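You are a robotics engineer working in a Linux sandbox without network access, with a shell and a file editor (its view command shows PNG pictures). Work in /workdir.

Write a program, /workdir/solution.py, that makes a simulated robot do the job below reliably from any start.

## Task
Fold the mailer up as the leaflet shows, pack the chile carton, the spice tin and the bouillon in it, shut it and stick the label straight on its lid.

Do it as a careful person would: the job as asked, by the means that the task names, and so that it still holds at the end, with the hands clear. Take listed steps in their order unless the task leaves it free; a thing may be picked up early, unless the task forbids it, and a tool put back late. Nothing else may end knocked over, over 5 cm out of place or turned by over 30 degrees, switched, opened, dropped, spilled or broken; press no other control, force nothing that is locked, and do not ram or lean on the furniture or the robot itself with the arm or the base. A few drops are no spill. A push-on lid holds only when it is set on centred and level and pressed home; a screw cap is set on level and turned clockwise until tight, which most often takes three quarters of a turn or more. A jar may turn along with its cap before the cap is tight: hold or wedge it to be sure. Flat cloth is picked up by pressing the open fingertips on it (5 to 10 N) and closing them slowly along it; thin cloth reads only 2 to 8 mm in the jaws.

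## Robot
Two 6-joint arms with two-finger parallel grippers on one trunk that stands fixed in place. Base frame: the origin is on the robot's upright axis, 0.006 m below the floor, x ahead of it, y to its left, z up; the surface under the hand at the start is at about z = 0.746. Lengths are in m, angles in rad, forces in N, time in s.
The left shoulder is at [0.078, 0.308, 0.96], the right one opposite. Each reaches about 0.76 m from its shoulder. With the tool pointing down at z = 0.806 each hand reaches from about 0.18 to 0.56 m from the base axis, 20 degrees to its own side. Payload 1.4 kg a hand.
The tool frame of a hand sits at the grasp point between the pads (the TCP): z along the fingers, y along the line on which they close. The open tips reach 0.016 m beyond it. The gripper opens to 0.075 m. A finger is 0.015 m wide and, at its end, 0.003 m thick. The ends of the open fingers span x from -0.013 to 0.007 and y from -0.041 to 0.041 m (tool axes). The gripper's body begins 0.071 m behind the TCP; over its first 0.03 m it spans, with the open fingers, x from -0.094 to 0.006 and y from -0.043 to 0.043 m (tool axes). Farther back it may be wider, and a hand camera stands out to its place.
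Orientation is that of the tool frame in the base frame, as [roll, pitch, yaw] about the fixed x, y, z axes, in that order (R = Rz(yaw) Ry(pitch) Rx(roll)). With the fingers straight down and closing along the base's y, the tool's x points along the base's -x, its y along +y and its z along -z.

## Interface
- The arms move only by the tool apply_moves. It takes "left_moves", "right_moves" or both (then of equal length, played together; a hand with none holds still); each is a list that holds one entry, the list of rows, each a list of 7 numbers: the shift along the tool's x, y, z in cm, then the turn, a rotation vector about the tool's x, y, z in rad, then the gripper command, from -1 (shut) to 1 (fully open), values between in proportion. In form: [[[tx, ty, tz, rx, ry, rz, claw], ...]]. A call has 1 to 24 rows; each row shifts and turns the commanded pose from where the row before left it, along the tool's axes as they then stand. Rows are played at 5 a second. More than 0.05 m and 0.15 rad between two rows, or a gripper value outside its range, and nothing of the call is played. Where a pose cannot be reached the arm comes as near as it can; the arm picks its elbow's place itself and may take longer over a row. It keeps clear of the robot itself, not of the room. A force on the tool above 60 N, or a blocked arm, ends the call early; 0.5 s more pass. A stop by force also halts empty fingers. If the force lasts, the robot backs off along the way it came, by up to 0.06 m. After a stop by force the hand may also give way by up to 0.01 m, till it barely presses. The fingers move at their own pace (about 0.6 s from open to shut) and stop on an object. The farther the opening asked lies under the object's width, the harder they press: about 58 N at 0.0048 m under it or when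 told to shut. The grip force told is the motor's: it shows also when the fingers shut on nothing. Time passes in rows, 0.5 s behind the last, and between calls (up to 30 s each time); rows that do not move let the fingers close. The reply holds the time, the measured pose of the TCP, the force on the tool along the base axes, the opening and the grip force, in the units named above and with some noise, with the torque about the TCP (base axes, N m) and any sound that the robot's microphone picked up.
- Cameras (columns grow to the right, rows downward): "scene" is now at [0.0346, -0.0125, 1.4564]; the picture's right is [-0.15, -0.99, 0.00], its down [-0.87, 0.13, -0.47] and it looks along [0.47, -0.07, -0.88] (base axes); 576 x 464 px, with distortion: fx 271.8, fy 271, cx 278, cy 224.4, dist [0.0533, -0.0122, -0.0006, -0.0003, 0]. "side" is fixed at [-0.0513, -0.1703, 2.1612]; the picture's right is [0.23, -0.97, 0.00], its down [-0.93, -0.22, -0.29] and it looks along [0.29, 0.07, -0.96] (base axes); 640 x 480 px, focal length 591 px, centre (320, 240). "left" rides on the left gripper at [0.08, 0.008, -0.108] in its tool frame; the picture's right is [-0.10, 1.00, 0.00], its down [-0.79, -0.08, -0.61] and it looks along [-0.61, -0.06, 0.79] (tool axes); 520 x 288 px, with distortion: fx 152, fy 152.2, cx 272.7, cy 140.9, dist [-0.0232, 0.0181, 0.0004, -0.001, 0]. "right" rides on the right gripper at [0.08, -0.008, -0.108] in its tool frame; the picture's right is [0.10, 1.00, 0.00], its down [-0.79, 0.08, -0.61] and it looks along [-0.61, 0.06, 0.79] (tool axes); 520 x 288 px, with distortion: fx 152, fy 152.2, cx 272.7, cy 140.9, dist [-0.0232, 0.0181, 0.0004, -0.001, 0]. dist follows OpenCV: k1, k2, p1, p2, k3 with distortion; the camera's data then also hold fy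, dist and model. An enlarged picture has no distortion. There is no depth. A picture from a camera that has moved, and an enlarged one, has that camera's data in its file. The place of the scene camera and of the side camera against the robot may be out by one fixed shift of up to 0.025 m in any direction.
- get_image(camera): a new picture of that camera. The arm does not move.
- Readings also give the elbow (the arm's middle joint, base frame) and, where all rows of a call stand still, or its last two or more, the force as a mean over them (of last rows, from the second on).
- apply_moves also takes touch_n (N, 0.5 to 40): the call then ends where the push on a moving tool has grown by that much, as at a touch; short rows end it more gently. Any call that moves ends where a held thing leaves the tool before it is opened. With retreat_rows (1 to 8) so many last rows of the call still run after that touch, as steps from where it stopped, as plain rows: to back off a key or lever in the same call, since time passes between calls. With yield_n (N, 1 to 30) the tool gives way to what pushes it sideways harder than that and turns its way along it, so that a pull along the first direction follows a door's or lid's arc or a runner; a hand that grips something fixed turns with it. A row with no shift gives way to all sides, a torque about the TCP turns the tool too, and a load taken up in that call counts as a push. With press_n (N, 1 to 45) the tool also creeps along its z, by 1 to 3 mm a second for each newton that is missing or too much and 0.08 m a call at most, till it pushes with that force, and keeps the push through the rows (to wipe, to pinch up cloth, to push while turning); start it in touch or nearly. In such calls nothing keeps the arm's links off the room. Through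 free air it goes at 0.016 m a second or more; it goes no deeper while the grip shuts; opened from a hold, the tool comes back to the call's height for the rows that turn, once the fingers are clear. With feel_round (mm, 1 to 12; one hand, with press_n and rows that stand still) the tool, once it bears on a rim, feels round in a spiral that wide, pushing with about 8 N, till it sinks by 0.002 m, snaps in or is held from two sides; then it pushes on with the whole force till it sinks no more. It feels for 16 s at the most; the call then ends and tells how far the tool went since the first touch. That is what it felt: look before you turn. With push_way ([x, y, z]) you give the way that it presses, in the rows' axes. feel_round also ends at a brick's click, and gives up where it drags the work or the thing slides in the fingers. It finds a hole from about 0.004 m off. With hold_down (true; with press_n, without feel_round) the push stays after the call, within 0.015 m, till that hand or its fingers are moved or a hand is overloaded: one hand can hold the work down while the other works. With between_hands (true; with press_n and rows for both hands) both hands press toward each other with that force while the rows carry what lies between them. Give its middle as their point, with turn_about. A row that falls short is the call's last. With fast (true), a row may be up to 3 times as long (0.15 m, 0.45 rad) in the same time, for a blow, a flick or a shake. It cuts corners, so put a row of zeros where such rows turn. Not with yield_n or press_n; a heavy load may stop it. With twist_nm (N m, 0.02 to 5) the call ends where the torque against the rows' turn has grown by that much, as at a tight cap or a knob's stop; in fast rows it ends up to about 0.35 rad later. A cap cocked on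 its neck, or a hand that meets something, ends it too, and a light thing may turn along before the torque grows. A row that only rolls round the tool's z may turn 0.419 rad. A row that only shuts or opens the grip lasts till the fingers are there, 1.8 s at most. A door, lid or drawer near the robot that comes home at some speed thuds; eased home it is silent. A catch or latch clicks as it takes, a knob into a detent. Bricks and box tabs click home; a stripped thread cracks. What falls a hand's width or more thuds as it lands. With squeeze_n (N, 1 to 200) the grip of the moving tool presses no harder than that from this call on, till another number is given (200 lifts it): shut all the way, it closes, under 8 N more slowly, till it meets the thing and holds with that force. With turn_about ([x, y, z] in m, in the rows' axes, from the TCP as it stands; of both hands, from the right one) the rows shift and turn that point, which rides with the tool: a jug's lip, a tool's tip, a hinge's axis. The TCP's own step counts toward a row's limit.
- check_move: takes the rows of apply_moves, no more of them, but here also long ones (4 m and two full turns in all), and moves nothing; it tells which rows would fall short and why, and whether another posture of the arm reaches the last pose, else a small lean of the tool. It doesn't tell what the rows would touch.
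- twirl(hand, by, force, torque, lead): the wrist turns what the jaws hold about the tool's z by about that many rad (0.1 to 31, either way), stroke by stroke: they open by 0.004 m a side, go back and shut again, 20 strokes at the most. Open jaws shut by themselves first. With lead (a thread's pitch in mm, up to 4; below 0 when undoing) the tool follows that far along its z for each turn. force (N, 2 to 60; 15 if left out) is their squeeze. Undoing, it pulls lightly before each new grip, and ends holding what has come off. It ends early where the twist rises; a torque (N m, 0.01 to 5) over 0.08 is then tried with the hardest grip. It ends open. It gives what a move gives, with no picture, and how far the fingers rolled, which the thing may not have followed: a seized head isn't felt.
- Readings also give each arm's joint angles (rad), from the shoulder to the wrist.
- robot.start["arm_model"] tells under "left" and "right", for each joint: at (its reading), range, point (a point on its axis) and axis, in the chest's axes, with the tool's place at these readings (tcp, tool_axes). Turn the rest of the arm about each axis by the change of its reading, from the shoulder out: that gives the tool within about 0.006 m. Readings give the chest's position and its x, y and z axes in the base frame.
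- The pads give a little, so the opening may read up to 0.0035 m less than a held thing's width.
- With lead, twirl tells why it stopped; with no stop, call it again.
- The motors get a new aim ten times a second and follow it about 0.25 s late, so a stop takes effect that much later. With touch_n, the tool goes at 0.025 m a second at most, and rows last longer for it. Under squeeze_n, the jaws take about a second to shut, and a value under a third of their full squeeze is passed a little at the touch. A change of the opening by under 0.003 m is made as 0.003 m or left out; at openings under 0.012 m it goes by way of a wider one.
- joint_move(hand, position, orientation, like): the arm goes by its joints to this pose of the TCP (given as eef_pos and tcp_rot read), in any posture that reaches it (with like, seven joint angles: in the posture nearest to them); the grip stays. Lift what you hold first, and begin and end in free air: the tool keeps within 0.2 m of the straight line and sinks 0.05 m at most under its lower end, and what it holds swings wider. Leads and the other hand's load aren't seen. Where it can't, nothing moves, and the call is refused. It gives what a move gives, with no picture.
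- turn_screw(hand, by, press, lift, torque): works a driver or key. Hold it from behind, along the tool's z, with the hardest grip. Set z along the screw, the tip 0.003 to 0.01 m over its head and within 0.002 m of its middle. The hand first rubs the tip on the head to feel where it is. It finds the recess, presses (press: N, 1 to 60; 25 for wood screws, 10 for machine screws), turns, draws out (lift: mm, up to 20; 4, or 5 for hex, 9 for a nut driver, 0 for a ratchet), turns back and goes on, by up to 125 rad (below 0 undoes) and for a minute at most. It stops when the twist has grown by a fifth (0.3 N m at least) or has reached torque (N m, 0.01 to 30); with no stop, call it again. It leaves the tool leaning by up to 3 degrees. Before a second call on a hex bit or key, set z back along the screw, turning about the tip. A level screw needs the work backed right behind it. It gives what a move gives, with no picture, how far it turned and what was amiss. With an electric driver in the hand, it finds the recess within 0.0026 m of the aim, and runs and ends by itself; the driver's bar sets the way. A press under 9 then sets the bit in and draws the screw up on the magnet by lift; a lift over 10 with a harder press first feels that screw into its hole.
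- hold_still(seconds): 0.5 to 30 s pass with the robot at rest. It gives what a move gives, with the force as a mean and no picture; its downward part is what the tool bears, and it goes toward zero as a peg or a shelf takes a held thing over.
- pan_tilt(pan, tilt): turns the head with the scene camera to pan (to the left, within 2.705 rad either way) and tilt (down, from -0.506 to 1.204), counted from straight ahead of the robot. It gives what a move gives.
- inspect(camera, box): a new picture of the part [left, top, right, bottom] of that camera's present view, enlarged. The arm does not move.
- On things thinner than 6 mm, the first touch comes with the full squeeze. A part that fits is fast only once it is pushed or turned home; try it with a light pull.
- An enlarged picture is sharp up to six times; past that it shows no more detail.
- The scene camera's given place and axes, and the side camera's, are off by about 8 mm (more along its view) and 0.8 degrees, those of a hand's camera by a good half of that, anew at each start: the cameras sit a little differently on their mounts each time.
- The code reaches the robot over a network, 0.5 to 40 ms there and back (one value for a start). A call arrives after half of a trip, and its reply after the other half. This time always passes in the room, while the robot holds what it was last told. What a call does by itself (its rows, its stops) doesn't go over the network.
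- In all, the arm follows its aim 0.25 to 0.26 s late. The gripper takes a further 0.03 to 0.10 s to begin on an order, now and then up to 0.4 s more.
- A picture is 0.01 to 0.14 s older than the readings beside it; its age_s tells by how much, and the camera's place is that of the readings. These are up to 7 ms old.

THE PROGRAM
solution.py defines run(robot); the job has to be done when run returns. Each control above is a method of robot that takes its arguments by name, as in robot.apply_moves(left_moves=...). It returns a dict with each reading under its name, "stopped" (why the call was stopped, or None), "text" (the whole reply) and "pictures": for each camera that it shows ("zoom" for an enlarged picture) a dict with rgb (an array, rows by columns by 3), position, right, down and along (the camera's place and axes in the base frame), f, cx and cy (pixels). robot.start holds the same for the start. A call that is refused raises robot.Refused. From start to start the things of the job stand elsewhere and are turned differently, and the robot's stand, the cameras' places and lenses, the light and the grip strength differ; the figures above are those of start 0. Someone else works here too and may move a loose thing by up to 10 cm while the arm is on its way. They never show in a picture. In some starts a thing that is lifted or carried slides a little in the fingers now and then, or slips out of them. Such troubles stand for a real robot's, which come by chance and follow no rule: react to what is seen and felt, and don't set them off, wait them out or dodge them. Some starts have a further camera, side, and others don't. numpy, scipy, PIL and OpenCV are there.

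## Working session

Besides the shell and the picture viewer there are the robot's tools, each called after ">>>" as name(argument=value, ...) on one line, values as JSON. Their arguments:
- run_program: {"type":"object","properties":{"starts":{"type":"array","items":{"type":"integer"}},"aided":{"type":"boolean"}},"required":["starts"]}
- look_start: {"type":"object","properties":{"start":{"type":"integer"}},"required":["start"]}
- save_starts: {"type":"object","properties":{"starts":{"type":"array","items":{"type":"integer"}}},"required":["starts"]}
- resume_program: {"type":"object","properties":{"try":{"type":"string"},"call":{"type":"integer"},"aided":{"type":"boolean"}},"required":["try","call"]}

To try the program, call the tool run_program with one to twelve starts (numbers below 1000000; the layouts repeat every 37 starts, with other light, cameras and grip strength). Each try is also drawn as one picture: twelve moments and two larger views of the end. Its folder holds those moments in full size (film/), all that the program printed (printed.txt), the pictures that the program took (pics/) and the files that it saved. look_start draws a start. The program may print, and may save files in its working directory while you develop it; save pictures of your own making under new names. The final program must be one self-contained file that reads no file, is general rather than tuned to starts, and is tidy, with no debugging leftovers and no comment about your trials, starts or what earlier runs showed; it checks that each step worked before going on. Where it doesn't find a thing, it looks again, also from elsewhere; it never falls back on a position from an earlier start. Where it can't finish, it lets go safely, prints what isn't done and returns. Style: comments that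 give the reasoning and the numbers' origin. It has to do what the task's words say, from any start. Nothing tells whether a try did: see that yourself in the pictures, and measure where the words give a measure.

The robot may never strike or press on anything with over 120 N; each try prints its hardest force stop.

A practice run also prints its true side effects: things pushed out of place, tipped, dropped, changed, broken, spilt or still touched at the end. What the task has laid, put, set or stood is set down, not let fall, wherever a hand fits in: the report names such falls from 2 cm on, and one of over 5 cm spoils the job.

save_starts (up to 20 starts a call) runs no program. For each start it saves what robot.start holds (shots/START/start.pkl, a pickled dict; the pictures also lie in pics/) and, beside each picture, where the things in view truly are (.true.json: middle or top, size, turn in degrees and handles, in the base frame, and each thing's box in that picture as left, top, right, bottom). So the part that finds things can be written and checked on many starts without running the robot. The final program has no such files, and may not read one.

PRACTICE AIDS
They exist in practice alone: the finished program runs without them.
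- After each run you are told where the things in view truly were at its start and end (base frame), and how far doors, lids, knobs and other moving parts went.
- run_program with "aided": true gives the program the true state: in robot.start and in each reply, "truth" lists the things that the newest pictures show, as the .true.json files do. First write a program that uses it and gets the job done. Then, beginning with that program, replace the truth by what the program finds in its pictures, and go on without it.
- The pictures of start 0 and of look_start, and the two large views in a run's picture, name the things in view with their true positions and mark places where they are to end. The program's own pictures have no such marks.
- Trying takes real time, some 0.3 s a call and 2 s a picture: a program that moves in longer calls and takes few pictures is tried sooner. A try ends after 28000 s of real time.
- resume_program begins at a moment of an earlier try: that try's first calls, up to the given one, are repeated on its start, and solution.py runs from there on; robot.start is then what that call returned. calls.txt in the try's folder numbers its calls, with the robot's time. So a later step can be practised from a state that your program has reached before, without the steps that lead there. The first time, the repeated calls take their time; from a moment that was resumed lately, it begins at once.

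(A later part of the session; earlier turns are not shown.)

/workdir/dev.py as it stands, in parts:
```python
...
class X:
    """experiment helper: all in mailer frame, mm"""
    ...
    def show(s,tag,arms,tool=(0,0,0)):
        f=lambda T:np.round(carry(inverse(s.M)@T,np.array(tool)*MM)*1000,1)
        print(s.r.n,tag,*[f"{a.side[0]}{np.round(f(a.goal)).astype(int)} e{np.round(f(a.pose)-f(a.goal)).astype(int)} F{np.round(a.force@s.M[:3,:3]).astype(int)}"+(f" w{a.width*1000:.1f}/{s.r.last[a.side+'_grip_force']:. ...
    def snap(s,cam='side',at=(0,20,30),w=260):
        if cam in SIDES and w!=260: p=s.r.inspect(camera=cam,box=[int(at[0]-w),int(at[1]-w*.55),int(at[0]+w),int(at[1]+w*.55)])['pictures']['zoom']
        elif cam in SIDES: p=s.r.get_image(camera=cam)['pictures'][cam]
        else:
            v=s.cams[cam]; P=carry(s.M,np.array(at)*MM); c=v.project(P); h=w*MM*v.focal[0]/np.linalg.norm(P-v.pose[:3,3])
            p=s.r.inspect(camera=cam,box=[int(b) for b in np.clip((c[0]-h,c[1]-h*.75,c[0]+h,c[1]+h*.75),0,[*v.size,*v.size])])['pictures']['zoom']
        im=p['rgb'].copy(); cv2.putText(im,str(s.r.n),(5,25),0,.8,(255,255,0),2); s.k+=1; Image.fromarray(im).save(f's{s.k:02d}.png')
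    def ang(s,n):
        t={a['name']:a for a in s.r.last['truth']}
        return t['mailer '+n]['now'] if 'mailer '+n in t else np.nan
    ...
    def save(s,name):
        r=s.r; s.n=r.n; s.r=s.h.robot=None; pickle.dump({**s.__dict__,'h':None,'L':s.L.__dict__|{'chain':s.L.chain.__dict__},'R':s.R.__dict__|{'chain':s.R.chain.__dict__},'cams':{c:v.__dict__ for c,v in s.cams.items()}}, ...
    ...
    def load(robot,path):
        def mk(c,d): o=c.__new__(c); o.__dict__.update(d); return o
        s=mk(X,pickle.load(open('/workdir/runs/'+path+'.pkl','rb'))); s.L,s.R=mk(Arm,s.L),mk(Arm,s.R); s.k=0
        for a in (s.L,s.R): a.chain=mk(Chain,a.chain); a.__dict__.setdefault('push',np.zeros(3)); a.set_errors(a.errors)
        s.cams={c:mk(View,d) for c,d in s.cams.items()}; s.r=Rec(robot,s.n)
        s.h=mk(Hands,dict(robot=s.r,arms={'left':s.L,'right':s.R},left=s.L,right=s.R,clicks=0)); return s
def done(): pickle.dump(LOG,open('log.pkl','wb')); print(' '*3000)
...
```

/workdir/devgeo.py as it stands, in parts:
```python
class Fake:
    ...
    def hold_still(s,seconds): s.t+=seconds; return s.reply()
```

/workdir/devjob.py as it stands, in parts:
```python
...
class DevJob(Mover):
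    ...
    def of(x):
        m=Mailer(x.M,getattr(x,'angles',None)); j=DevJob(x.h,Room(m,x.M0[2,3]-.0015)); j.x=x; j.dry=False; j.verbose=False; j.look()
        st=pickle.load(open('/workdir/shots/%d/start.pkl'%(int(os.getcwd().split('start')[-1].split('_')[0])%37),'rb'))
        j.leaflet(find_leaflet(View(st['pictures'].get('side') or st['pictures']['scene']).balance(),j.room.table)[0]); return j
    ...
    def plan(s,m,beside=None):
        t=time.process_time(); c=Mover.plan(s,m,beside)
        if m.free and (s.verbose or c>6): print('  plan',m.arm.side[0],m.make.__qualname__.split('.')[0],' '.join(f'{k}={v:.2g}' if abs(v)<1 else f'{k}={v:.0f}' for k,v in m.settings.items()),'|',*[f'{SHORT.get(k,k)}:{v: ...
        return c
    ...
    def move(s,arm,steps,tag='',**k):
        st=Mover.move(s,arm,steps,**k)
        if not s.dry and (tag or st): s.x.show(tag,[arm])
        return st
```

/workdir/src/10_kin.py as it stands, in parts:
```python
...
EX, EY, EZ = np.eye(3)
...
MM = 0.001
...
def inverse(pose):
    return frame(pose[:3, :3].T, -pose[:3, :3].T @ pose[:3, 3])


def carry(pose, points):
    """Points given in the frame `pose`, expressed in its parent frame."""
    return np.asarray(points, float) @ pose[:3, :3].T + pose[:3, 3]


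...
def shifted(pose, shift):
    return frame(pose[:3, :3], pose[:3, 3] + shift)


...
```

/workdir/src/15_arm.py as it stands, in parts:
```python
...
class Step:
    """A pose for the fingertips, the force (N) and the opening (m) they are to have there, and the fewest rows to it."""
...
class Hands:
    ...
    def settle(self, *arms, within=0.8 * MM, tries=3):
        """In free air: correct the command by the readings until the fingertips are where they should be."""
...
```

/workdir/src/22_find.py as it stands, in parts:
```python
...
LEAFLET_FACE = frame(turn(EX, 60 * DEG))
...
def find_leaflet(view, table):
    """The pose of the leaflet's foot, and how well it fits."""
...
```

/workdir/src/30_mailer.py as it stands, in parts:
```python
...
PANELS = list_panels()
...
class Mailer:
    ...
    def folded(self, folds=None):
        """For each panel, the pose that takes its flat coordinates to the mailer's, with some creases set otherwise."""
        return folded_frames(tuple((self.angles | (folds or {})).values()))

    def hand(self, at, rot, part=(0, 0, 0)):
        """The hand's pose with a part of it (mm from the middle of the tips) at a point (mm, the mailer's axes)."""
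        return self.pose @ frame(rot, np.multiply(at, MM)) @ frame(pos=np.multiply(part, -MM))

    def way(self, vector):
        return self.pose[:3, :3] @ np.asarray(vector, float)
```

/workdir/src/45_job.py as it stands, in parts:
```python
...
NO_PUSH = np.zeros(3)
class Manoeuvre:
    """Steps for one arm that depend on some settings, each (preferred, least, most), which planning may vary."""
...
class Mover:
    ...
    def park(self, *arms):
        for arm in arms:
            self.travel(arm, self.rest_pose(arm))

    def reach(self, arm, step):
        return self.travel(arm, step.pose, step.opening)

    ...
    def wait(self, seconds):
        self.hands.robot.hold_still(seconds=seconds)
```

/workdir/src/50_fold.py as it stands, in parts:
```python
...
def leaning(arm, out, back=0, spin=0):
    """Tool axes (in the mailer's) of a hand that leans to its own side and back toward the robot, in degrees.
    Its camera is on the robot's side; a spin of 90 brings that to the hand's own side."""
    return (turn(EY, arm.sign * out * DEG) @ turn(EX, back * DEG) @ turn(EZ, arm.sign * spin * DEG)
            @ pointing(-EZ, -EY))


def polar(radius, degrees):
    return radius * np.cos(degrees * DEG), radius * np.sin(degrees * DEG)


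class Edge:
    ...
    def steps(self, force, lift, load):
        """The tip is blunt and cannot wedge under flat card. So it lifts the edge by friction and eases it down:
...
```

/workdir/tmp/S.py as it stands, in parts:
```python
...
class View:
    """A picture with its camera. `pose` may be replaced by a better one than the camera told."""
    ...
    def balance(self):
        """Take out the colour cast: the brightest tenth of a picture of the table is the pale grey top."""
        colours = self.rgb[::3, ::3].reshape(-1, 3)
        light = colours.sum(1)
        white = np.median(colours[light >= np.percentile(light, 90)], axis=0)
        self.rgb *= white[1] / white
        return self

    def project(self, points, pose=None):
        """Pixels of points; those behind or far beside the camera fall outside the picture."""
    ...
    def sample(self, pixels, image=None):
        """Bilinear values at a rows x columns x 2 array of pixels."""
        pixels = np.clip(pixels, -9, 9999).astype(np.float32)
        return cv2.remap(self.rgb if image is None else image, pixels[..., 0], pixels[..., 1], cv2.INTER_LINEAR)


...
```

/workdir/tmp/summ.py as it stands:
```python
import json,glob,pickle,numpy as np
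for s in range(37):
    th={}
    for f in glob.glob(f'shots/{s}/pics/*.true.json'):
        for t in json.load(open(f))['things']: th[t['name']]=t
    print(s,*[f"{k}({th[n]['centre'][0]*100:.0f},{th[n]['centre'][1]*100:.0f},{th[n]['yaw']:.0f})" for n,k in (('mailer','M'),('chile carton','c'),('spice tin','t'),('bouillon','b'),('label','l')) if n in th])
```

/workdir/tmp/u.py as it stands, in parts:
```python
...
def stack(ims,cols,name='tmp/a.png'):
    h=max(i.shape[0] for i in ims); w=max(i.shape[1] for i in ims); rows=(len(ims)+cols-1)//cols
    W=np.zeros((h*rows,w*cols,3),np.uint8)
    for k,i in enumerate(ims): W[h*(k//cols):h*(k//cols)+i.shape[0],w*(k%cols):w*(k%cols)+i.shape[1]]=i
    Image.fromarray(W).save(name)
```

View /workdir/runs/003_start0/leaf.png

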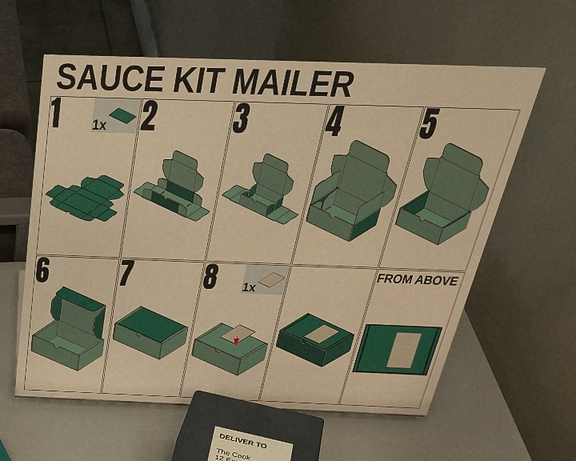

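```bash
cd /workdir && ls runs | tail -5; ls runs/045_start31; W=130 TW=330 ./last 3 | tail -50
```

```text
041_start31
042_start31
043_start31
044_start31
045_start31
calls.txt
film
film.png
flaps.pkl
log.pkl
packed.pkl
pics
printed.txt
s05.png
s06.png
solution.py
249 at l[-273 12 1] e[ 2 -9 0] F[ 0 -4 12] 
251 up l[-273 12 101] e[ 1 -2 1] F[ 0 0 -2] w47.8/12 
253 in l[2 4 6] e[ 1 -4 -1] F[ 3 1 -1] w47.8/12 Rbe90 Ro90
254 open l[2 4 6] e[ 2 -4 -1] F[ 3 1 -1] 
255 out l[ 1 4 97] e[ 2 -4 0] F[ 0 -1 -1] 
c[-54. 18. 10.] -177/0 s[ 3. -12. 10.] 1/0 b[ 388. -181. 6.] -90/0
 plan l pack_pick back=26 | plate:78 reach:1385 (0s)
 plan l pack_pick back=46 | plate:21 arm:25 table:3 reach:103 (0s)
 plan r pack_pick back=26 | plate:10 reach:39 (0s)
 plan r pack_pick back=36 | plate:8 (0s)
 !! 258 apply_moves right hand out of reach, approached as far as the arm can: row 18 (row 18: the arm would meet the robot's body
 travel r 0 out of reach
 !! 260 apply_moves right hand out of reach, approached as far as the arm can: row 1 (row 1: the arm would meet the robot's body; 
261 at r[ 390 -185 52] e[ 0 0 -1] F[1 1 1] 
263 up r[ 393 -197 100] e[-1 0 1] F[ 1 0 -1] 
265 in r[57 4 12] e[ 1 -1 -1] F[0 0 1] 
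266 open r[57 4 12] e[10 -2 2] F[ 0 -2 6] 
267 out r[ 29 4 104] e[ 1 1 -1] F[ 0 0 -2] 
c[-54. 18. 10.] -177/0 s[ 3. -12. 10.] 1/0 b[ 388. -181. 6.] -90/0
CHECKPOINT packed 269
 plan l flap_turn x=13 lean=90 give=20 | reach:8 Lw:10 (3s)
274 hold l[-25 -69 33] e[-2 -3 -3] F[ 0 0 19] w2.3/34 M[388, 27, 738]/-87/0 
276 at r[ 32 70 224] e[ 0 0 -1] F[1 0 2] 
278 flap r[ 32 109 215] e[ 1 -2 -2] F[ 1 -6 2] w2.3/30 lid-11 tuck23
279 flap r[ 32 94 209] e[ 2 1 -1] F[1 0 0] w2.3/29 tuck52
280 flap r[ 32 85 197] e[3 3 0] F[ 0 -2 3] w2.3/30 tuck82
281 flap r[ 32 82 182] e[2 3 1] F[ 1 -4 3] w2.3/29 tuck111
283 off r[ 86 34 210] e[2 1 1] F[ 0 2 -2] lid-0.1 tuck63
286 wing r[126 91 121] e[-1 -5 -2] F[0 3 0] 
287 wing r[132 49 119] e[ 1 -3 -5] F[ 2 5 -1] M[388, 26, 739]/-87/1 Rw25
288 wing r[126 36 117] e[ 1 -15 -9] F[ 2 3 -1] Rw42
289 wing r[114 29 118] e[ 1 -15 -10] F[ 3 1 -2] M[388, 27, 739]/-87/1 Rw60
290 wing r[ 98 29 122] e[ -3 -16 -11] F[ 3 2 -3] Rw84
291 wing r[ 80 37 126] e[ -2 -14 -13] F[ 1 1 -4] Rw103
292 wing r[ 65 51 127] e[ 0 -14 -14] F[ 1 -2 -1] M[388, 27, 738]/-87/0 lid-11 Rw122
293 wing r[ 55 68 124] e[ -1 -16 -16] F[ 0 -6 0] Rw142
295 off r[146 21 144] e[ 2 0 -3] F[ 0 0 -2] Rw84
302 hold r[ 56 -70 32] e[ 4 1 -2] F[ 2 -1 21] w2.3/34 M[386, 27, 738]/-87/0 lid0.4
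304 wing l[-129 85 121] e[ 0 -5 0] F[0 0 0] 
305 wing l[-131 44 118] e[ 1 -7 -4] F[-2 4 -1] M[386, 27, 739]/-87/1 Lw40
306 wing l[-123 33 117] e[ 2 -6 -3] F[-2 3 -1] Lw55
307 wing l[-110 28 119] e[ 2 -6 -2] F[-3 3 0] Lw71
308 wing l[-94 30 123] e[ 0 0 -1] F[-3 3 -2] Lw92
309 wing l[-78 38 126] e[-1 0 0] F[-1 1 -1] M[386, 27, 738]/-87/0 lid-3.7 Lw121
310 wing l[-64 52 126] e[-2 1 -3] F[-2 -1 1] lid-6.0 Lw149
311 wing l[-55 68 124] e[-5 1 -4] F[-3 -2 2] lid-7.9 Lw172
313 off l[-148 28 143] e[ 1 -3 -4] F[ 1 -1 0] Lw103
c[-55. 18. 10.] -177/0 s[ 3. -12. 10.] 1/0 b[ 389. -178. 6.] -90/0
CHECKPOINT flaps 317
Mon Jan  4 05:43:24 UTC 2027
```

```bash
cd /workdir && cat >> src/60_lid.py <<'EOF'
def flap_guide(job, arm):
    """Bring the lid down with a fingertip on the tuck flap, bending that on the way so that it passes behind the front wall."""
    mailer = job.mailer

    def make(x, out, back, spin, last_out, last_back, last_spin):
        def on(lid, flap, lid_moment=0.31, off=0):
            folds = {"lid": lid, "tuck flap": flap}
            panel = mailer.folded(folds)["tuck flap"]
            at = carry(panel, np.array([arm.sign * x, 259 + 38, -3 - off]) * MM) / MM
            # The push that balances both creases; the flap's takes 0.0095 N m a degree.
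            square = 0.0095 * (flap - rest) / 0.038 * (off == 0)
            along = (lid_moment - square * (0.038 + polar(0.1295, flap)[0])) / polar(0.1295, flap)[1]
            share = np.clip(lid / 55, 0, 1)
            rot = leaning(arm, *np.dot((1 - share, share), [(out, back, spin), (last_out, last_back, last_spin)]))
            return Step(mailer.hand(at, rot), mailer.way(panel[:3, :3] @ (0, along, square)), 0, 2, folds)

        now, rest = mailer.angles["lid"], mailer.angles["tuck flap"]
        return [on(now, rest, 0, 25), on(now, rest, 0), on(15, rest + 4, 0.15), on(30, rest + 10), on(42, rest + 13), on(52, rest + 15),
                on(56, 90, 0.15), on(60, 102, 0.07), on(67, 104, 0.07), on(73, 104, 0.07), on(73, 104, 0, 25)]

    leans = {"out": (25, 0, 65), "back": (20, 0, 45), "spin": (80, -30, 130)}
    return Manoeuvre(arm, make, {"tuck flap": 12, "front wall": 12}, x=(0, -40, 40), **leans,
                     **{"last_" + key: value for key, value in leans.items()})


def lid_hold(job, arm, x):
    """Press on the half-shut lid close by its crease, where that steadies the box but hardly moves the lid."""
    mailer = job.mailer

    def make(x, out, back, spin):
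        def on(lid, force=0, off=0):
            at = carry(mailer.folded({"lid": lid})["lid"], np.array([x, 129.5 + 20, -3 - off]) * MM) / MM
            return Step(mailer.hand(at, leaning(arm, out, back, spin)), mailer.way((0, *polar(-force, lid + 5))), 0, 2, {"lid": lid})

        return [on(52, off=25), on(52), on(56, 8), on(60, 12), on(67, 12), on(73, 12), on(76, 18), on(80, off=25)]

    return Manoeuvre(arm, make, {"lid": 12, "back wall": 12}, x=(x, x - 50, x + 50), out=(30, 0, 60), back=(0, -20, 25), spin=(60, -60, 130))


EOF
cat > exp/g1.py <<'EOF'
def run(robot):
    x=X.load(robot,'045_start31/flaps'); j=DevJob.of(x); j.verbose=True; A=j.mailer.angles; m=j.mailer; a,b=j.right,j.left
    g=flap_guide(j,a); j.plan(g); st=g.steps()
    h=lid_hold(j,b,a.sign*g.settings['x']); j.plan(h,beside=[Step(s.pose) for s in st[5:]]); hs=h.steps()
    j.reach(a,st[0]); j.hands.settle(a)
    for s in st[1:6]: j.move(a,[s],'A')
    x.snap('scene',at=(0,0,60),w=160)
    j.reach(b,hs[0]); j.move(b,hs[1:2],'B')
    for s,t in zip(st[6:],hs[2:]):
        j.hands.move({a:[s],b:[t]}); x.show('AB',[a,b])
        if s is st[7] or s is st[9]: x.snap('right')
    x.snap('scene',at=(0,0,60),w=160); x.save('tucked')
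    rot=leaning(a,20,10,60)
    j.move(a,[Step(m.hand((0,-85,125),rot)),Step(m.hand((0,-45,115),rot))],'over')
    j.move(a,[Step(m.hand((0,-48,66),rot),-4*EZ,rows=6)],'shut')
    j.move(a,[Step(m.hand((0,-48,66),rot),-12*EZ,rows=3)],'press',rest=5)
    j.move(b,hs[-1:],'boff'); j.wait(10)
    j.move(a,[Step(m.hand((0,-48,66),rot),NO_PUSH,rows=3),Step(m.hand((0,-48,130),rot),rows=5)],'off'); j.park(a,b); j.wait(5); x.show('end',[]); x.snap('scene',at=(0,0,60),w=160); x.save('shut')
    done()
EOF
./mk exp/g1.py
```

```text
(no output)
```

>>> resume_program(try="045_start31", call=317, aided=true)

```text
start 31: the program ran to its end; ended at 940 s after 36 calls; force stops 0; side effects: none; picture: runs/046_start31/film.png
truly, at the start (base frame, m): mailer middle [0.431, -0.006, 0.738], turned -78.0 degrees; chile carton middle [0.421, 0.431, 0.745], turned -58.0 degrees; mailer inside top [0.435, -0.005, 0.739], turned -78.0 degrees; spice tin middle [0.374, 0.313, 0.745], turned -20.0 degrees; bouillon middle [0.228, -0.37, 0.744], turned -90.0 degrees; label middle [0.389, -0.405, 0.811], turned -94.0 degrees; mailer right front ear middle [0.362, -0.152, 0.738], turned to -0.0 degrees (shut 90.0, open 0.0); mailer right outer wall middle [0.458, -0.138, 0.738], turned to 0.0 degrees (shut 90.0, open 0.0); mailer right wall top middle [0.465, -0.172, 0.738], turned to 0.0 degrees (shut 90.0, open 0.0); mailer right inner wall middle [0.472, -0.206, 0.738], turned to 0.0 degrees (shut 90.0, open 0.0); mailer front wall middle [0.335, -0.025, 0.738], turned to 0.0 degrees (shut 90.0, open 0.0); mailer left front ear middle [0.31, 0.102, 0.738], turned to -0.0 degrees (shut 90.0, open 0.0); mailer left wall top middle [0.397, 0.161, 0.738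], turned to 0.0 degrees (shut 90.0, open 0.0); mailer left inner wall middle [0.39, 0.194, 0.738], turned to 0.0 degrees (shut 90.0, open 0.0); mailer left outer wall middle [0.404, 0.126, 0.738], turned to 0.0 degrees (shut 90.0, open 0.0); mailer right back ear middle [0.552, -0.114, 0.738], turned to 0.0 degrees (shut 90.0, open 0.0)
truly, at the end (base frame, m): mailer middle [0.388, 0.028, 0.738], turned -87.0 degrees; chile carton middle [0.402, 0.084, 0.748], turned -177.0 degrees; mailer inside top [0.392, 0.029, 0.739], turned -87.0 degrees; spice tin middle [0.376, 0.024, 0.748], turned 2.0 degrees; bouillon middle [0.228, -0.37, 0.744], turned -90.0 degrees; label middle [0.389, -0.405, 0.811], turned -94.0 degrees; label feeder middle [0.422, -0.408, 0.774], turned -94.0 degrees; mailer left wall top middle [0.383, 0.128, 0.801], turned to 89.3 degrees (shut 90.0, open 0.0); mailer left front ear middle [0.346, 0.126, 0.769], turned to 89.6 degrees (shut 90.0, open 0.0); mailer left lid wing middle [0.38, 0.115, 0.793], turned to 102.3 degrees (shut 90.0, open 0.0); mailer left outer wall middle [0.383, 0.132, 0.77], turned to 89.6 degrees (shut 90.0, open 0.0); mailer left inner wall middle [0.383, 0.125, 0.77], turned to 90.0 degrees (shut 90.0, open 0.0); mailer right wall top middle [0.394, -0.072, 0.802], turned to 79.5 degrees (shut 90.0, open 0.0); mailer right front ear middle [0.357, -0.074, 0.769], turned to 89.6 degrees (shut 90.0, open 0.0); mailer lid middle [0.392, 0.029, 0.815], turned to 77.1 degrees (shut 90.0, open 0.0); mailer right lid wing middle [0.39, -0.064, 0.793], turned to 88.7 degrees (shut 90.0, open 0.0)
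truly, parts that move: mailer right front ear turns from 90 (shut) to 0 (open) degrees: -0 at the start, -0 to 89.6 on the way, 89.6 at the end; mailer right outer wall turns from 90 (shut) to 0 (open) degrees: 0 at the start, 0 to 89.7 on the way, 89.6 at the end; mailer right wall top turns from 90 (shut) to 0 (open) degrees: 0 at the start, 0 to 79.5 on the way, 79.5 at the end; mailer right inner wall turns from 90 (shut) to 0 (open) degrees: 0 at the start, 0 to 100.5 on the way, 99.7 at the end; mailer front wall turns from 90 (shut) to 0 (open) degrees: 0 at the start, 0 to 89.6 on the way, 89 at the end; mailer left front ear turns from 90 (shut) to 0 (open) degrees: -0 at the start, -0 to 89.6 on the way, 89.6 at the end; mailer left wall top turns from 90 (shut) to 0 (open) degrees: 0 at the start, 0 to 89.8 on the way, 89.3 at the end; mailer left inner wall turns from 90 (shut) to 0 (open) degrees: 0 at the start, 0 to 99.4 on the way, 90 at the end
```

```bash
cd /workdir && W=170 TW=450 ./last 2 | head -50
```

```text
runs/046_start31
 plan r flap_guide x=0 out=25 back=20 spin=80 last_out=25 last_back=29 last_spin=96 | (1s)
 plan l lid_hold x=0 out=30 back=0 spin=60 | (0s)
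322 A r[ 0 38 213] e[ 1 3 -2] F[-2 4 1] M[386, 27, 738]/-87/0 F88 B89 lid1.9 tuck65 Lt90 Lw103 Ro90 Rt79 Ri100 Rw84
323 A r[ 0 0 198] e[2 3 0] F[-2 3 2] B91 lid11 tuck73
324 A r[ 0 -32 172] e[ 2 -2 -3] F[-2 3 2] lid27 tuck81 Rfe90
325 A r[ 0 -52 147] e[2 1 0] F[-2 1 2] lid36 tuck86 Lfe90 Rw87
326 A r[ 0 -64 124] e[ 2 2 -3] F[ 0 -1 3] lid48 tuck91 Rw88
 travel l 52 
330 B l[ 0 54 78] e[0 4 0] F[1 4 0] Lo90 Li90
331 AB r[ 0 -62 108] e[ 3 11 4] F[ 0 -3 3] l[ 0 53 77] e[-1 2 -3] F[2 7 5] tuck107
332 AB r[ 0 -58 95] e[1 9 6] F[ 0 -9 5] l[ 0 52 76] e[-2 2 -4] F[1 8 8] lid52 tuck115
334 AB r[ 0 -60 79] e[2 8 5] F[ 0 -9 4] l[ 0 51 74] e[-4 4 -4] F[2 7 8] lid61
335 AB r[ 0 -61 66] e[2 9 6] F[ 1 -9 3] l[ 0 50 72] e[-4 6 -4] F[1 6 9] M[386, 27, 739]/-87/1 lid68
337 AB r[ 0 -86 68] e[-2 7 5] F[-2 2 -1] l[ 0 49 71] e[-5 4 -5] F[ 1 5 16] M[386, 27, 738]/-87/0 tuck103
CHECKPOINT tucked 338
 !! 339 apply_moves right hand out of reach, approached as far as the arm can: row 8 (row 8: the arm would meet the other arm; short by 0.011 m and 0.017 rad)
340 over r[ 1 -73 122] e[ 1 -1 0] F[0 0 0] 
 !! 341 apply_moves right hand out of reach, approached as far as the arm can: row 1 (row 1: the arm would meet the other arm; short by 0.014 m and 0.017 rad)
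342 shut r[ 0 -73 123] e[0 0 0] F[0 1 0] 
 !! 343 apply_moves right hand out of reach, approached as far as the arm can: row 1 (row 1: the arm would meet the other arm; short by 0.032 m and 0.052 rad)
344 press r[ 0 -73 122] e[0 1 0] F[1 0 0] 
345 boff l[ 0 54 94] e[-4 -2 -5] F[ 0 0 -2] M[384, 28, 738]/-87/0 
 !! 347 apply_moves right hand out of reach, approached as far as the arm can: row 8 (row 8: the arm would meet the other arm; short by 0.013 m and 0.0 rad)
348 off r[ -1 -52 117] e[1 0 0] F[ 0 -1 0] M[388, 28, 738]/-87/0 lid77 tuck99
 travel r 25 
 travel l 82 
352 end 
CHECKPOINT shut 353
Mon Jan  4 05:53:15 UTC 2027
```

View /workdir/tmp/a.png

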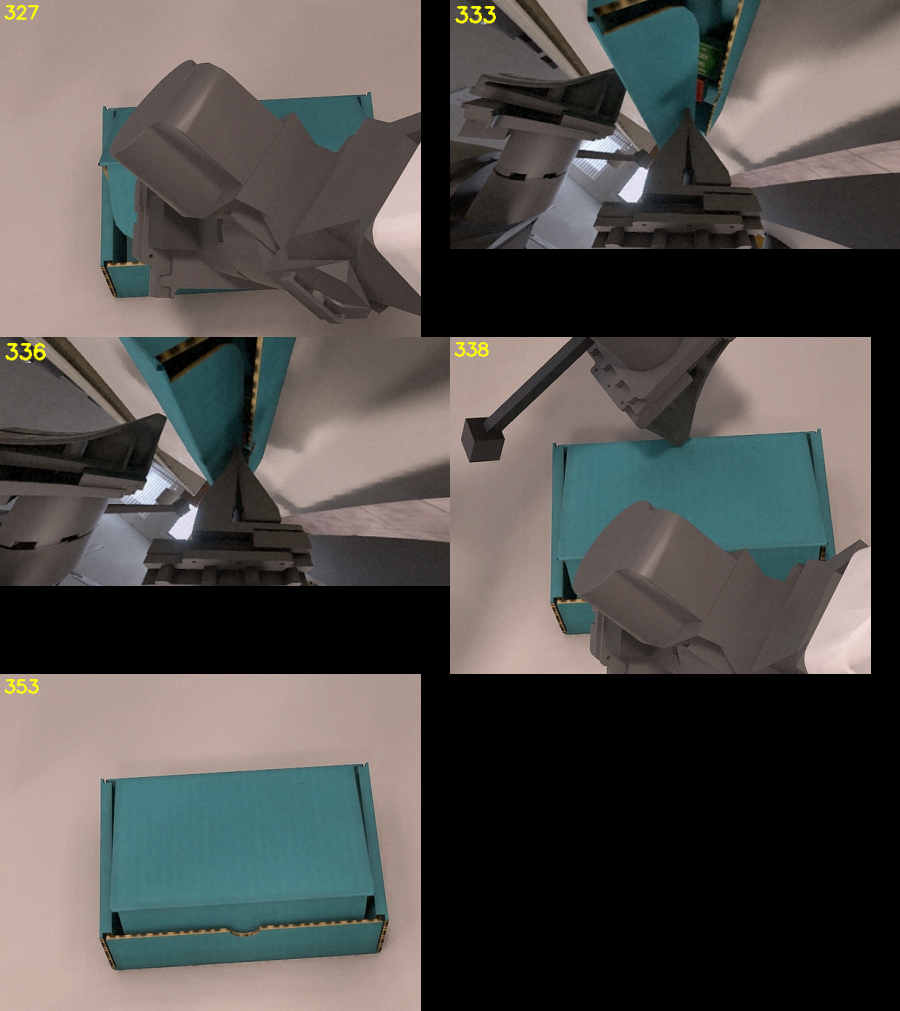

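```bash
cd /workdir && cat > exp/g2.py <<'EOF'
def run(robot):
    x=X.load(robot,'046_start31/tucked'); j=DevJob.of(x); j.verbose=True; A=j.mailer.angles; m=j.mailer; a,b=j.right,j.left
    j.park(a); x.show('parked',[])
    j.move(b,[Step(b.goal,NO_PUSH,rows=3),Step(shifted(b.goal,.05*EZ),rows=3)],'boff'); j.wait(10); x.show('free',[])
    rot=leaning(b,20,0,40)
    j.move(b,[Step(m.hand((0,-42,125),rot))],'over')
    j.move(b,[Step(m.hand((0,-48,85),rot),-4*EZ,rows=6)],'shut')
    j.move(b,[Step(m.hand((0,-50,66),rot),-4*EZ,rows=6)],'shut')
    j.move(b,[Step(m.hand((0,-50,65),rot),-10*EZ,rows=3)],'press',rest=5); print(x.ang('lid'),x.ang('tuck flap'),x.ang('back wall'),x.ang('front wall'))
    j.wait(10)
    j.move(b,[Step(m.hand((0,-50,66),rot),NO_PUSH,rows=3),Step(m.hand((0,-50,130),rot),rows=5)],'off'); print(x.ang('lid'),x.ang('tuck flap'),x.ang('back wall'),x.ang('front wall'))
    j.park(b); j.wait(25); x.show('end',[]); x.snap('scene',at=(0,0,60),w=160); print(x.ang('lid'),x.ang('tuck flap'),x.ang('back wall'),x.ang('front wall')); x.save('shut')
    for t in x.r.last['truth']:
        if 'mailer ' not in t['name'] or t['name'][7:] not in PANELS: print(t)
    lab=np.array([0.389,-0.405,0.811]); x.snap('scene',at=carry(inverse(x.M),lab)/MM,w=110)
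    for t in x.r.last['truth']:
        if 'label' in t['name']: print(t)
    done()
EOF
./mk exp/g2.py
```

```text
(no output)
```

>>> resume_program(try="046_start31", call=338, aided=true)

```text
start 31: the program ran to its end; ended at 968 s after 13 calls; force stops 0; side effects: none; picture: runs/047_start31/film.png
truly, at the start (base frame, m): mailer middle [0.431, -0.006, 0.738], turned -78.0 degrees; chile carton middle [0.421, 0.431, 0.745], turned -58.0 degrees; mailer inside top [0.435, -0.005, 0.739], turned -78.0 degrees; spice tin middle [0.374, 0.313, 0.745], turned -20.0 degrees; bouillon middle [0.228, -0.37, 0.744], turned -90.0 degrees; label middle [0.389, -0.405, 0.811], turned -94.0 degrees; mailer right front ear middle [0.362, -0.152, 0.738], turned to -0.0 degrees (shut 90.0, open 0.0); mailer right outer wall middle [0.458, -0.138, 0.738], turned to 0.0 degrees (shut 90.0, open 0.0); mailer right wall top middle [0.465, -0.172, 0.738], turned to 0.0 degrees (shut 90.0, open 0.0); mailer right inner wall middle [0.472, -0.206, 0.738], turned to 0.0 degrees (shut 90.0, open 0.0); mailer front wall middle [0.335, -0.025, 0.738], turned to 0.0 degrees (shut 90.0, open 0.0); mailer left front ear middle [0.31, 0.102, 0.738], turned to -0.0 degrees (shut 90.0, open 0.0); mailer left wall top middle [0.397, 0.161, 0.738], turned to 0.0 degrees (shut 90.0, open 0.0); mailer left inner wall middle [0.39, 0.194, 0.738], turned to 0.0 degrees (shut 90.0, open 0.0); mailer left outer wall middle [0.404, 0.126, 0.738], turned to 0.0 degrees (shut 90.0, open 0.0); mailer right back ear middle [0.552, -0.114, 0.738], turned to 0.0 degrees (shut 90.0, open 0.0)
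truly, at the end (base frame, m): mailer middle [0.386, 0.027, 0.738], turned -87.0 degrees; chile carton middle [0.401, 0.075, 0.748], turned -176.0 degrees; mailer inside top [0.39, 0.027, 0.739], turned -87.0 degrees; spice tin middle [0.374, 0.022, 0.748], turned 2.0 degrees; bouillon middle [0.228, -0.37, 0.744], turned -90.0 degrees; label middle [0.389, -0.405, 0.811], turned -94.0 degrees; label feeder middle [0.422, -0.408, 0.774], turned -94.0 degrees; mailer left wall top middle [0.381, 0.127, 0.801], turned to 89.4 degrees (shut 90.0, open 0.0); mailer left outer wall middle [0.381, 0.131, 0.77], turned to 89.6 degrees (shut 90.0, open 0.0); mailer left lid wing middle [0.379, 0.111, 0.786], turned to 110.6 degrees (shut 90.0, open 0.0); mailer left inner wall middle [0.382, 0.123, 0.77], turned to 89.9 degrees (shut 90.0, open 0.0); mailer right wall top middle [0.391, -0.073, 0.802], turned to 79.5 degrees (shut 90.0, open 0.0); mailer lid middle [0.387, 0.027, 0.808], turned to 82.7 degrees (shut 90.0, open 0.0); mailer right outer wall middle [0.391, -0.076, 0.77], turned to 89.7 degrees (shut 90.0, open 0.0); mailer right lid wing middle [0.388, -0.065, 0.785], turned to 88.9 degrees (shut 90.0, open 0.0); mailer tuck flap middle [0.323, 0.024, 0.787], turned to 95.9 degrees (shut 90.0, open 0.0)
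truly, parts that move: mailer right front ear turns from 90 (shut) to 0 (open) degrees: -0 at the start, -0 to 89.6 on the way, 89.6 at the end; mailer right outer wall turns from 90 (shut) to 0 (open) degrees: 0 at the start, 0 to 89.7 on the way, 89.7 at the end; mailer right wall top turns from 90 (shut) to 0 (open) degrees: 0 at the start, 0 to 79.5 on the way, 79.5 at the end; mailer right inner wall turns from 90 (shut) to 0 (open) degrees: 0 at the start, 0 to 99.8 on the way, 99.8 at the end; mailer front wall turns from 90 (shut) to 0 (open) degrees: 0 at the start, 0 to 89.4 on the way, 89.3 at the end; mailer left front ear turns from 90 (shut) to 0 (open) degrees: -0 at the start, -0 to 89.6 on the way, 89.6 at the end; mailer left wall top turns from 90 (shut) to 0 (open) degrees: 0 at the start, 0 to 89.6 on the way, 89.4 at the end; mailer left inner wall turns from 90 (shut) to 0 (open) degrees: 0 at the start, 0 to 89.9 on the way, 89.9 at the end
```

```bash
cd /workdir && W=400 TW=450 ./last 2 | head -50
```

```text
runs/047_start31
339 parked M[386, 27, 738]/-87/0 B91 lid68 tuck102 Lo90 Lt90 Li90 Lw102 Rt80 Ri100 Rw88
340 boff l[ 0 49 121] e[-6 -1 -3] F[ 0 0 -1] F89
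341 free 
342 over l[ 0 -42 125] e[-2 -2 -2] F[2 3 0] Lfe90
343 shut l[ 0 -48 85] e[-6 -7 -2] F[0 1 9] lid81 tuck97
344 shut l[ 0 -50 66] e[-6 -5 15] F[-3 1 20] 
345 press l[ 0 -50 65] e[-6 -6 14] F[-3 1 24] Lw104
81.6 96.8 nan 89.3
347 off l[ 0 -50 130] e[-1 -1 -3] F[ 0 0 -2] lid83 tuck96 Lw111
82.7 95.9 nan 89.3
349 end Ro90
82.7 nan nan nan
CHECKPOINT shut 350
{'name': 'mailer', 'centre': [0.386, 0.027, 0.738], 'size': [0.206, 0.133, 0.003], 'yaw': -87.0, 'tilt': 0, 'foot_top_z': [0.736, 0.739]}
{'name': 'chile carton', 'centre': [0.401, 0.075, 0.748], 'size': [0.095, 0.052, 0.018], 'yaw': -176.0, 'tilt': 0, 'foot_top_z': [0.739, 0.757]}
{'name': 'mailer inside', 'top': [0.39, 0.027, 0.739], 'size': [0.162, 0.106], 'yaw': -87.0}
{'name': 'spice tin', 'centre': [0.374, 0.022, 0.748], 'size': [0.075, 0.048, 0.017], 'yaw': 2.0, 'tilt': 0, 'foot_top_z': [0.739, 0.756]}
{'name': 'bouillon', 'centre': [0.228, -0.37, 0.744], 'size': [0.07, 0.046, 0.016], 'yaw': -90.0, 'tilt': 0, 'foot_top_z': [0.736, 0.752]}
{'name': 'label', 'centre': [0.389, -0.405, 0.811], 'size': [0.07, 0.1, 0.0], 'yaw': -94.0, 'tilt': 0, 'foot_top_z': [0.811, 0.812]}
{'name': 'label feeder', 'centre': [0.422, -0.408, 0.774], 'size': [0.12, 0.118, 0.075], 'yaw': -94.0, 'tilt': 0, 'foot_top_z': [0.736, 0.811]}
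{'name': 'label', 'centre': [0.389, -0.405, 0.811], 'size': [0.07, 0.1, 0.0], 'yaw': -94.0, 'tilt': 0, 'foot_top_z': [0.811, 0.812]}
{'name': 'label feeder', 'centre': [0.422, -0.408, 0.774], 'size': [0.12, 0.118, 0.075], 'yaw': -94.0, 'tilt': 0, 'foot_top_z': [0.736, 0.811]}
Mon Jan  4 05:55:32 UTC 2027
```

View /workdir/tmp/a.png

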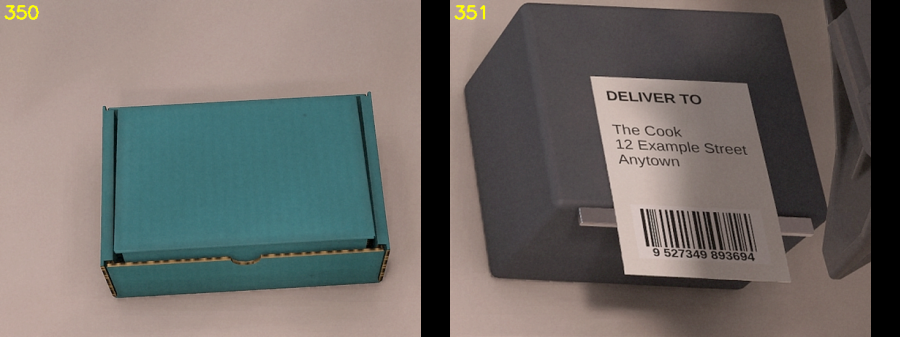

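```bash
cd /workdir && cat tmp/lay.py && python3 tmp/summ.py | cut -c1-170 | head -40
cat > exp/g3.py <<'EOF'
def run(robot):
    v=View(robot.start['pictures']['scene']).balance(); T,s=find_leaflet(v,.74); print(T[:3,3],s,time.time())
    P=v.project(carry(T@LEAFLET_FACE,np.array([(100,20,0),(215,20,0),(100,130,0),(215,130,0)])*MM))
    p=robot.inspect(camera='scene',box=[int(b) for b in np.clip((*P.min(0),*P.max(0)),0,[*v.size,*v.size])])['pictures']['zoom']; z=View(p)
    u,w=np.meshgrid(np.arange(100,215,.25),np.arange(130,20,-.25))
    im=z.sample(z.project(carry(T@LEAFLET_FACE,np.stack([u,w,0*u],-1)*MM))); Image.fromarray(im.astype(np.uint8)).save('s01.png')
    robot.hold_still(seconds=20); print(time.time())
    done()
EOF
./mk exp/g3.py
```

```text
import json,glob
def layout(s):
    th={}
    for f in glob.glob(f'/workdir/shots/{s}/pics/*.true.json'):
        for t in json.load(open(f))['things']: th[t['name']]=t
    return th
0 M(34,-6,-79) c(68,14,-46) t(43,32,124) b(21,-44,-178) l(46,-35,-117)
1 M(35,2,-116) c(59,37,-75) t(38,31,1) b(38,-32,-140) l(54,-41,-105)
2 M(30,4,-84) c(45,32,68) t(38,44,-30) b(22,-29,-83) l(35,-32,-75)
3 M(26,-16,-106) c(39,35,133) t(46,2,75) b(23,-52,-138) l(37,-45,-81)
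4 M(45,-16,-106) c(52,20,-83) t(41,16,-115) b(31,-47,-2) l(44,-49,-89)
5 M(24,-9,-95) c(23,24,-124) t(44,12,58) b(21,-38,74) l(46,-38,-76)
6 M(34,-3,-97) c(58,22,132) t(36,41,123) b(56,-26,-155) l(52,-38,-121)
7 M(36,-11,-80) c(31,29,145) t(39,20,-5) b(33,-42,-73) l(45,-48,-96)
8 M(34,5,-93) c(56,26,-10) t(43,36,-42) b(23,-30,14) l(49,-24,-65)
9 M(33,1,-109) c(36,33,-97) t(56,40,26) b(37,-31,11) l(47,-35,-92)
10 M(48,-0,151) c(34,25,-41) t(67,29,4) b(22,-36,109) l(38,-41,-105)
11 M(34,-5,-64) c(50,28,-67) t(27,28,-158) b(55,-43,-12) l(74,-38,-74)
12 M(44,19,134) c(33,50,-8) t(44,47,109) b(37,-16,-34) l(51,-27,-93)
13 M(40,-14,-71) c(37,18,69) t(56,20,-110) b(22,-50,-68) l(41,-50,-74)
14 M(27,-7,-66) c(35,18,-92) t(29,31,-123) b(22,-36,101) l(28,-51,-77)
15 M(47,-3,-25) c(48,40,-113) t(34,44,120) b(35,-27,-3) l(46,-41,-74)
16 M(37,10,-95) c(44,42,-131) t(62,31,166) b(43,-32,159) l(57,-25,-108)
17 M(48,-3,-47) c(71,32,-65) t(52,32,-147) b(46,-50,-79) l(36,-31,-115)
18 M(35,-2,-84) c(55,39,-94) t(45,27,-118) b(46,-36,106) l(55,-28,-57)
19 M(32,5,-109) c(70,24,44) t(46,34,-64) b(26,-25,8) l(45,-30,-80)
20 M(35,15,-115) c(58,41,165) t(33,44,135) b(50,-16,3) l(52,-30,-114)
21 M(47,-18,-35) c(59,25,72) t(36,8,-148) b(28,-53,30) l(37,-60,-93)
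22 M(41,10,-90) c(48,43,-169) t(26,36,-70) b(32,-11,106) l(46,-33,-73)
23 M(36,-2,-105) c(56,24,-11) t(42,33,-164) b(32,-38,-107) l(44,-40,-66)
24 M(39,-3,-95) c(57,18,-31) t(26,21,45) b(38,-41,141) l(48,-47,-101)
25 M(30,16,-76) c(51,42,38) t(31,48,11) b(41,-33,-95) l(55,-16,-40)
26 M(36,-2,-47) c(57,32,170) t(33,29,146) b(27,-21,60) l(24,-36,-98)
27 M(27,3,-79) c(38,29,-136) t(25,35,-120) b(31,-38,141) l(50,-35,-113)
28 M(31,-3,-51) c(32,37,85) t(23,26,162) b(24,-26,-97) l(42,-36,-48)
29 M(34,15,-108) c(55,37,168) t(21,48,72) b(28,-38,140) l(50,-29,-67)
30 M(34,-9,-83) c(47,16,95) t(48,33,149) b(25,-40,-151) l(43,-41,-102)
31 M(43,-1,-78) c(42,43,-58) t(37,31,-20) b(23,-37,-90) l(39,-40,-94)
32 M(24,-3,-110) c(63,13,-86) t(35,29,87) b(22,-40,-75) l(34,-43,-117)
33 M(26,11,-87) c(30,57,-107) t(22,40,-86) b(30,-21,1) l(45,-10,-102)
34 M(27,0,-124) c(26,40,169) t(36,30,112) b(28,-26,-102) l(42,-33,-126)
35 M(32,-8,-129) c(52,23,-115) t(32,19,25) b(53,-42,47) l(34,-52,-81)
36 M(36,6,-86) c(31,49,40) t(33,35,-178) b(34,-31,-44) l(48,-37,-69)
```

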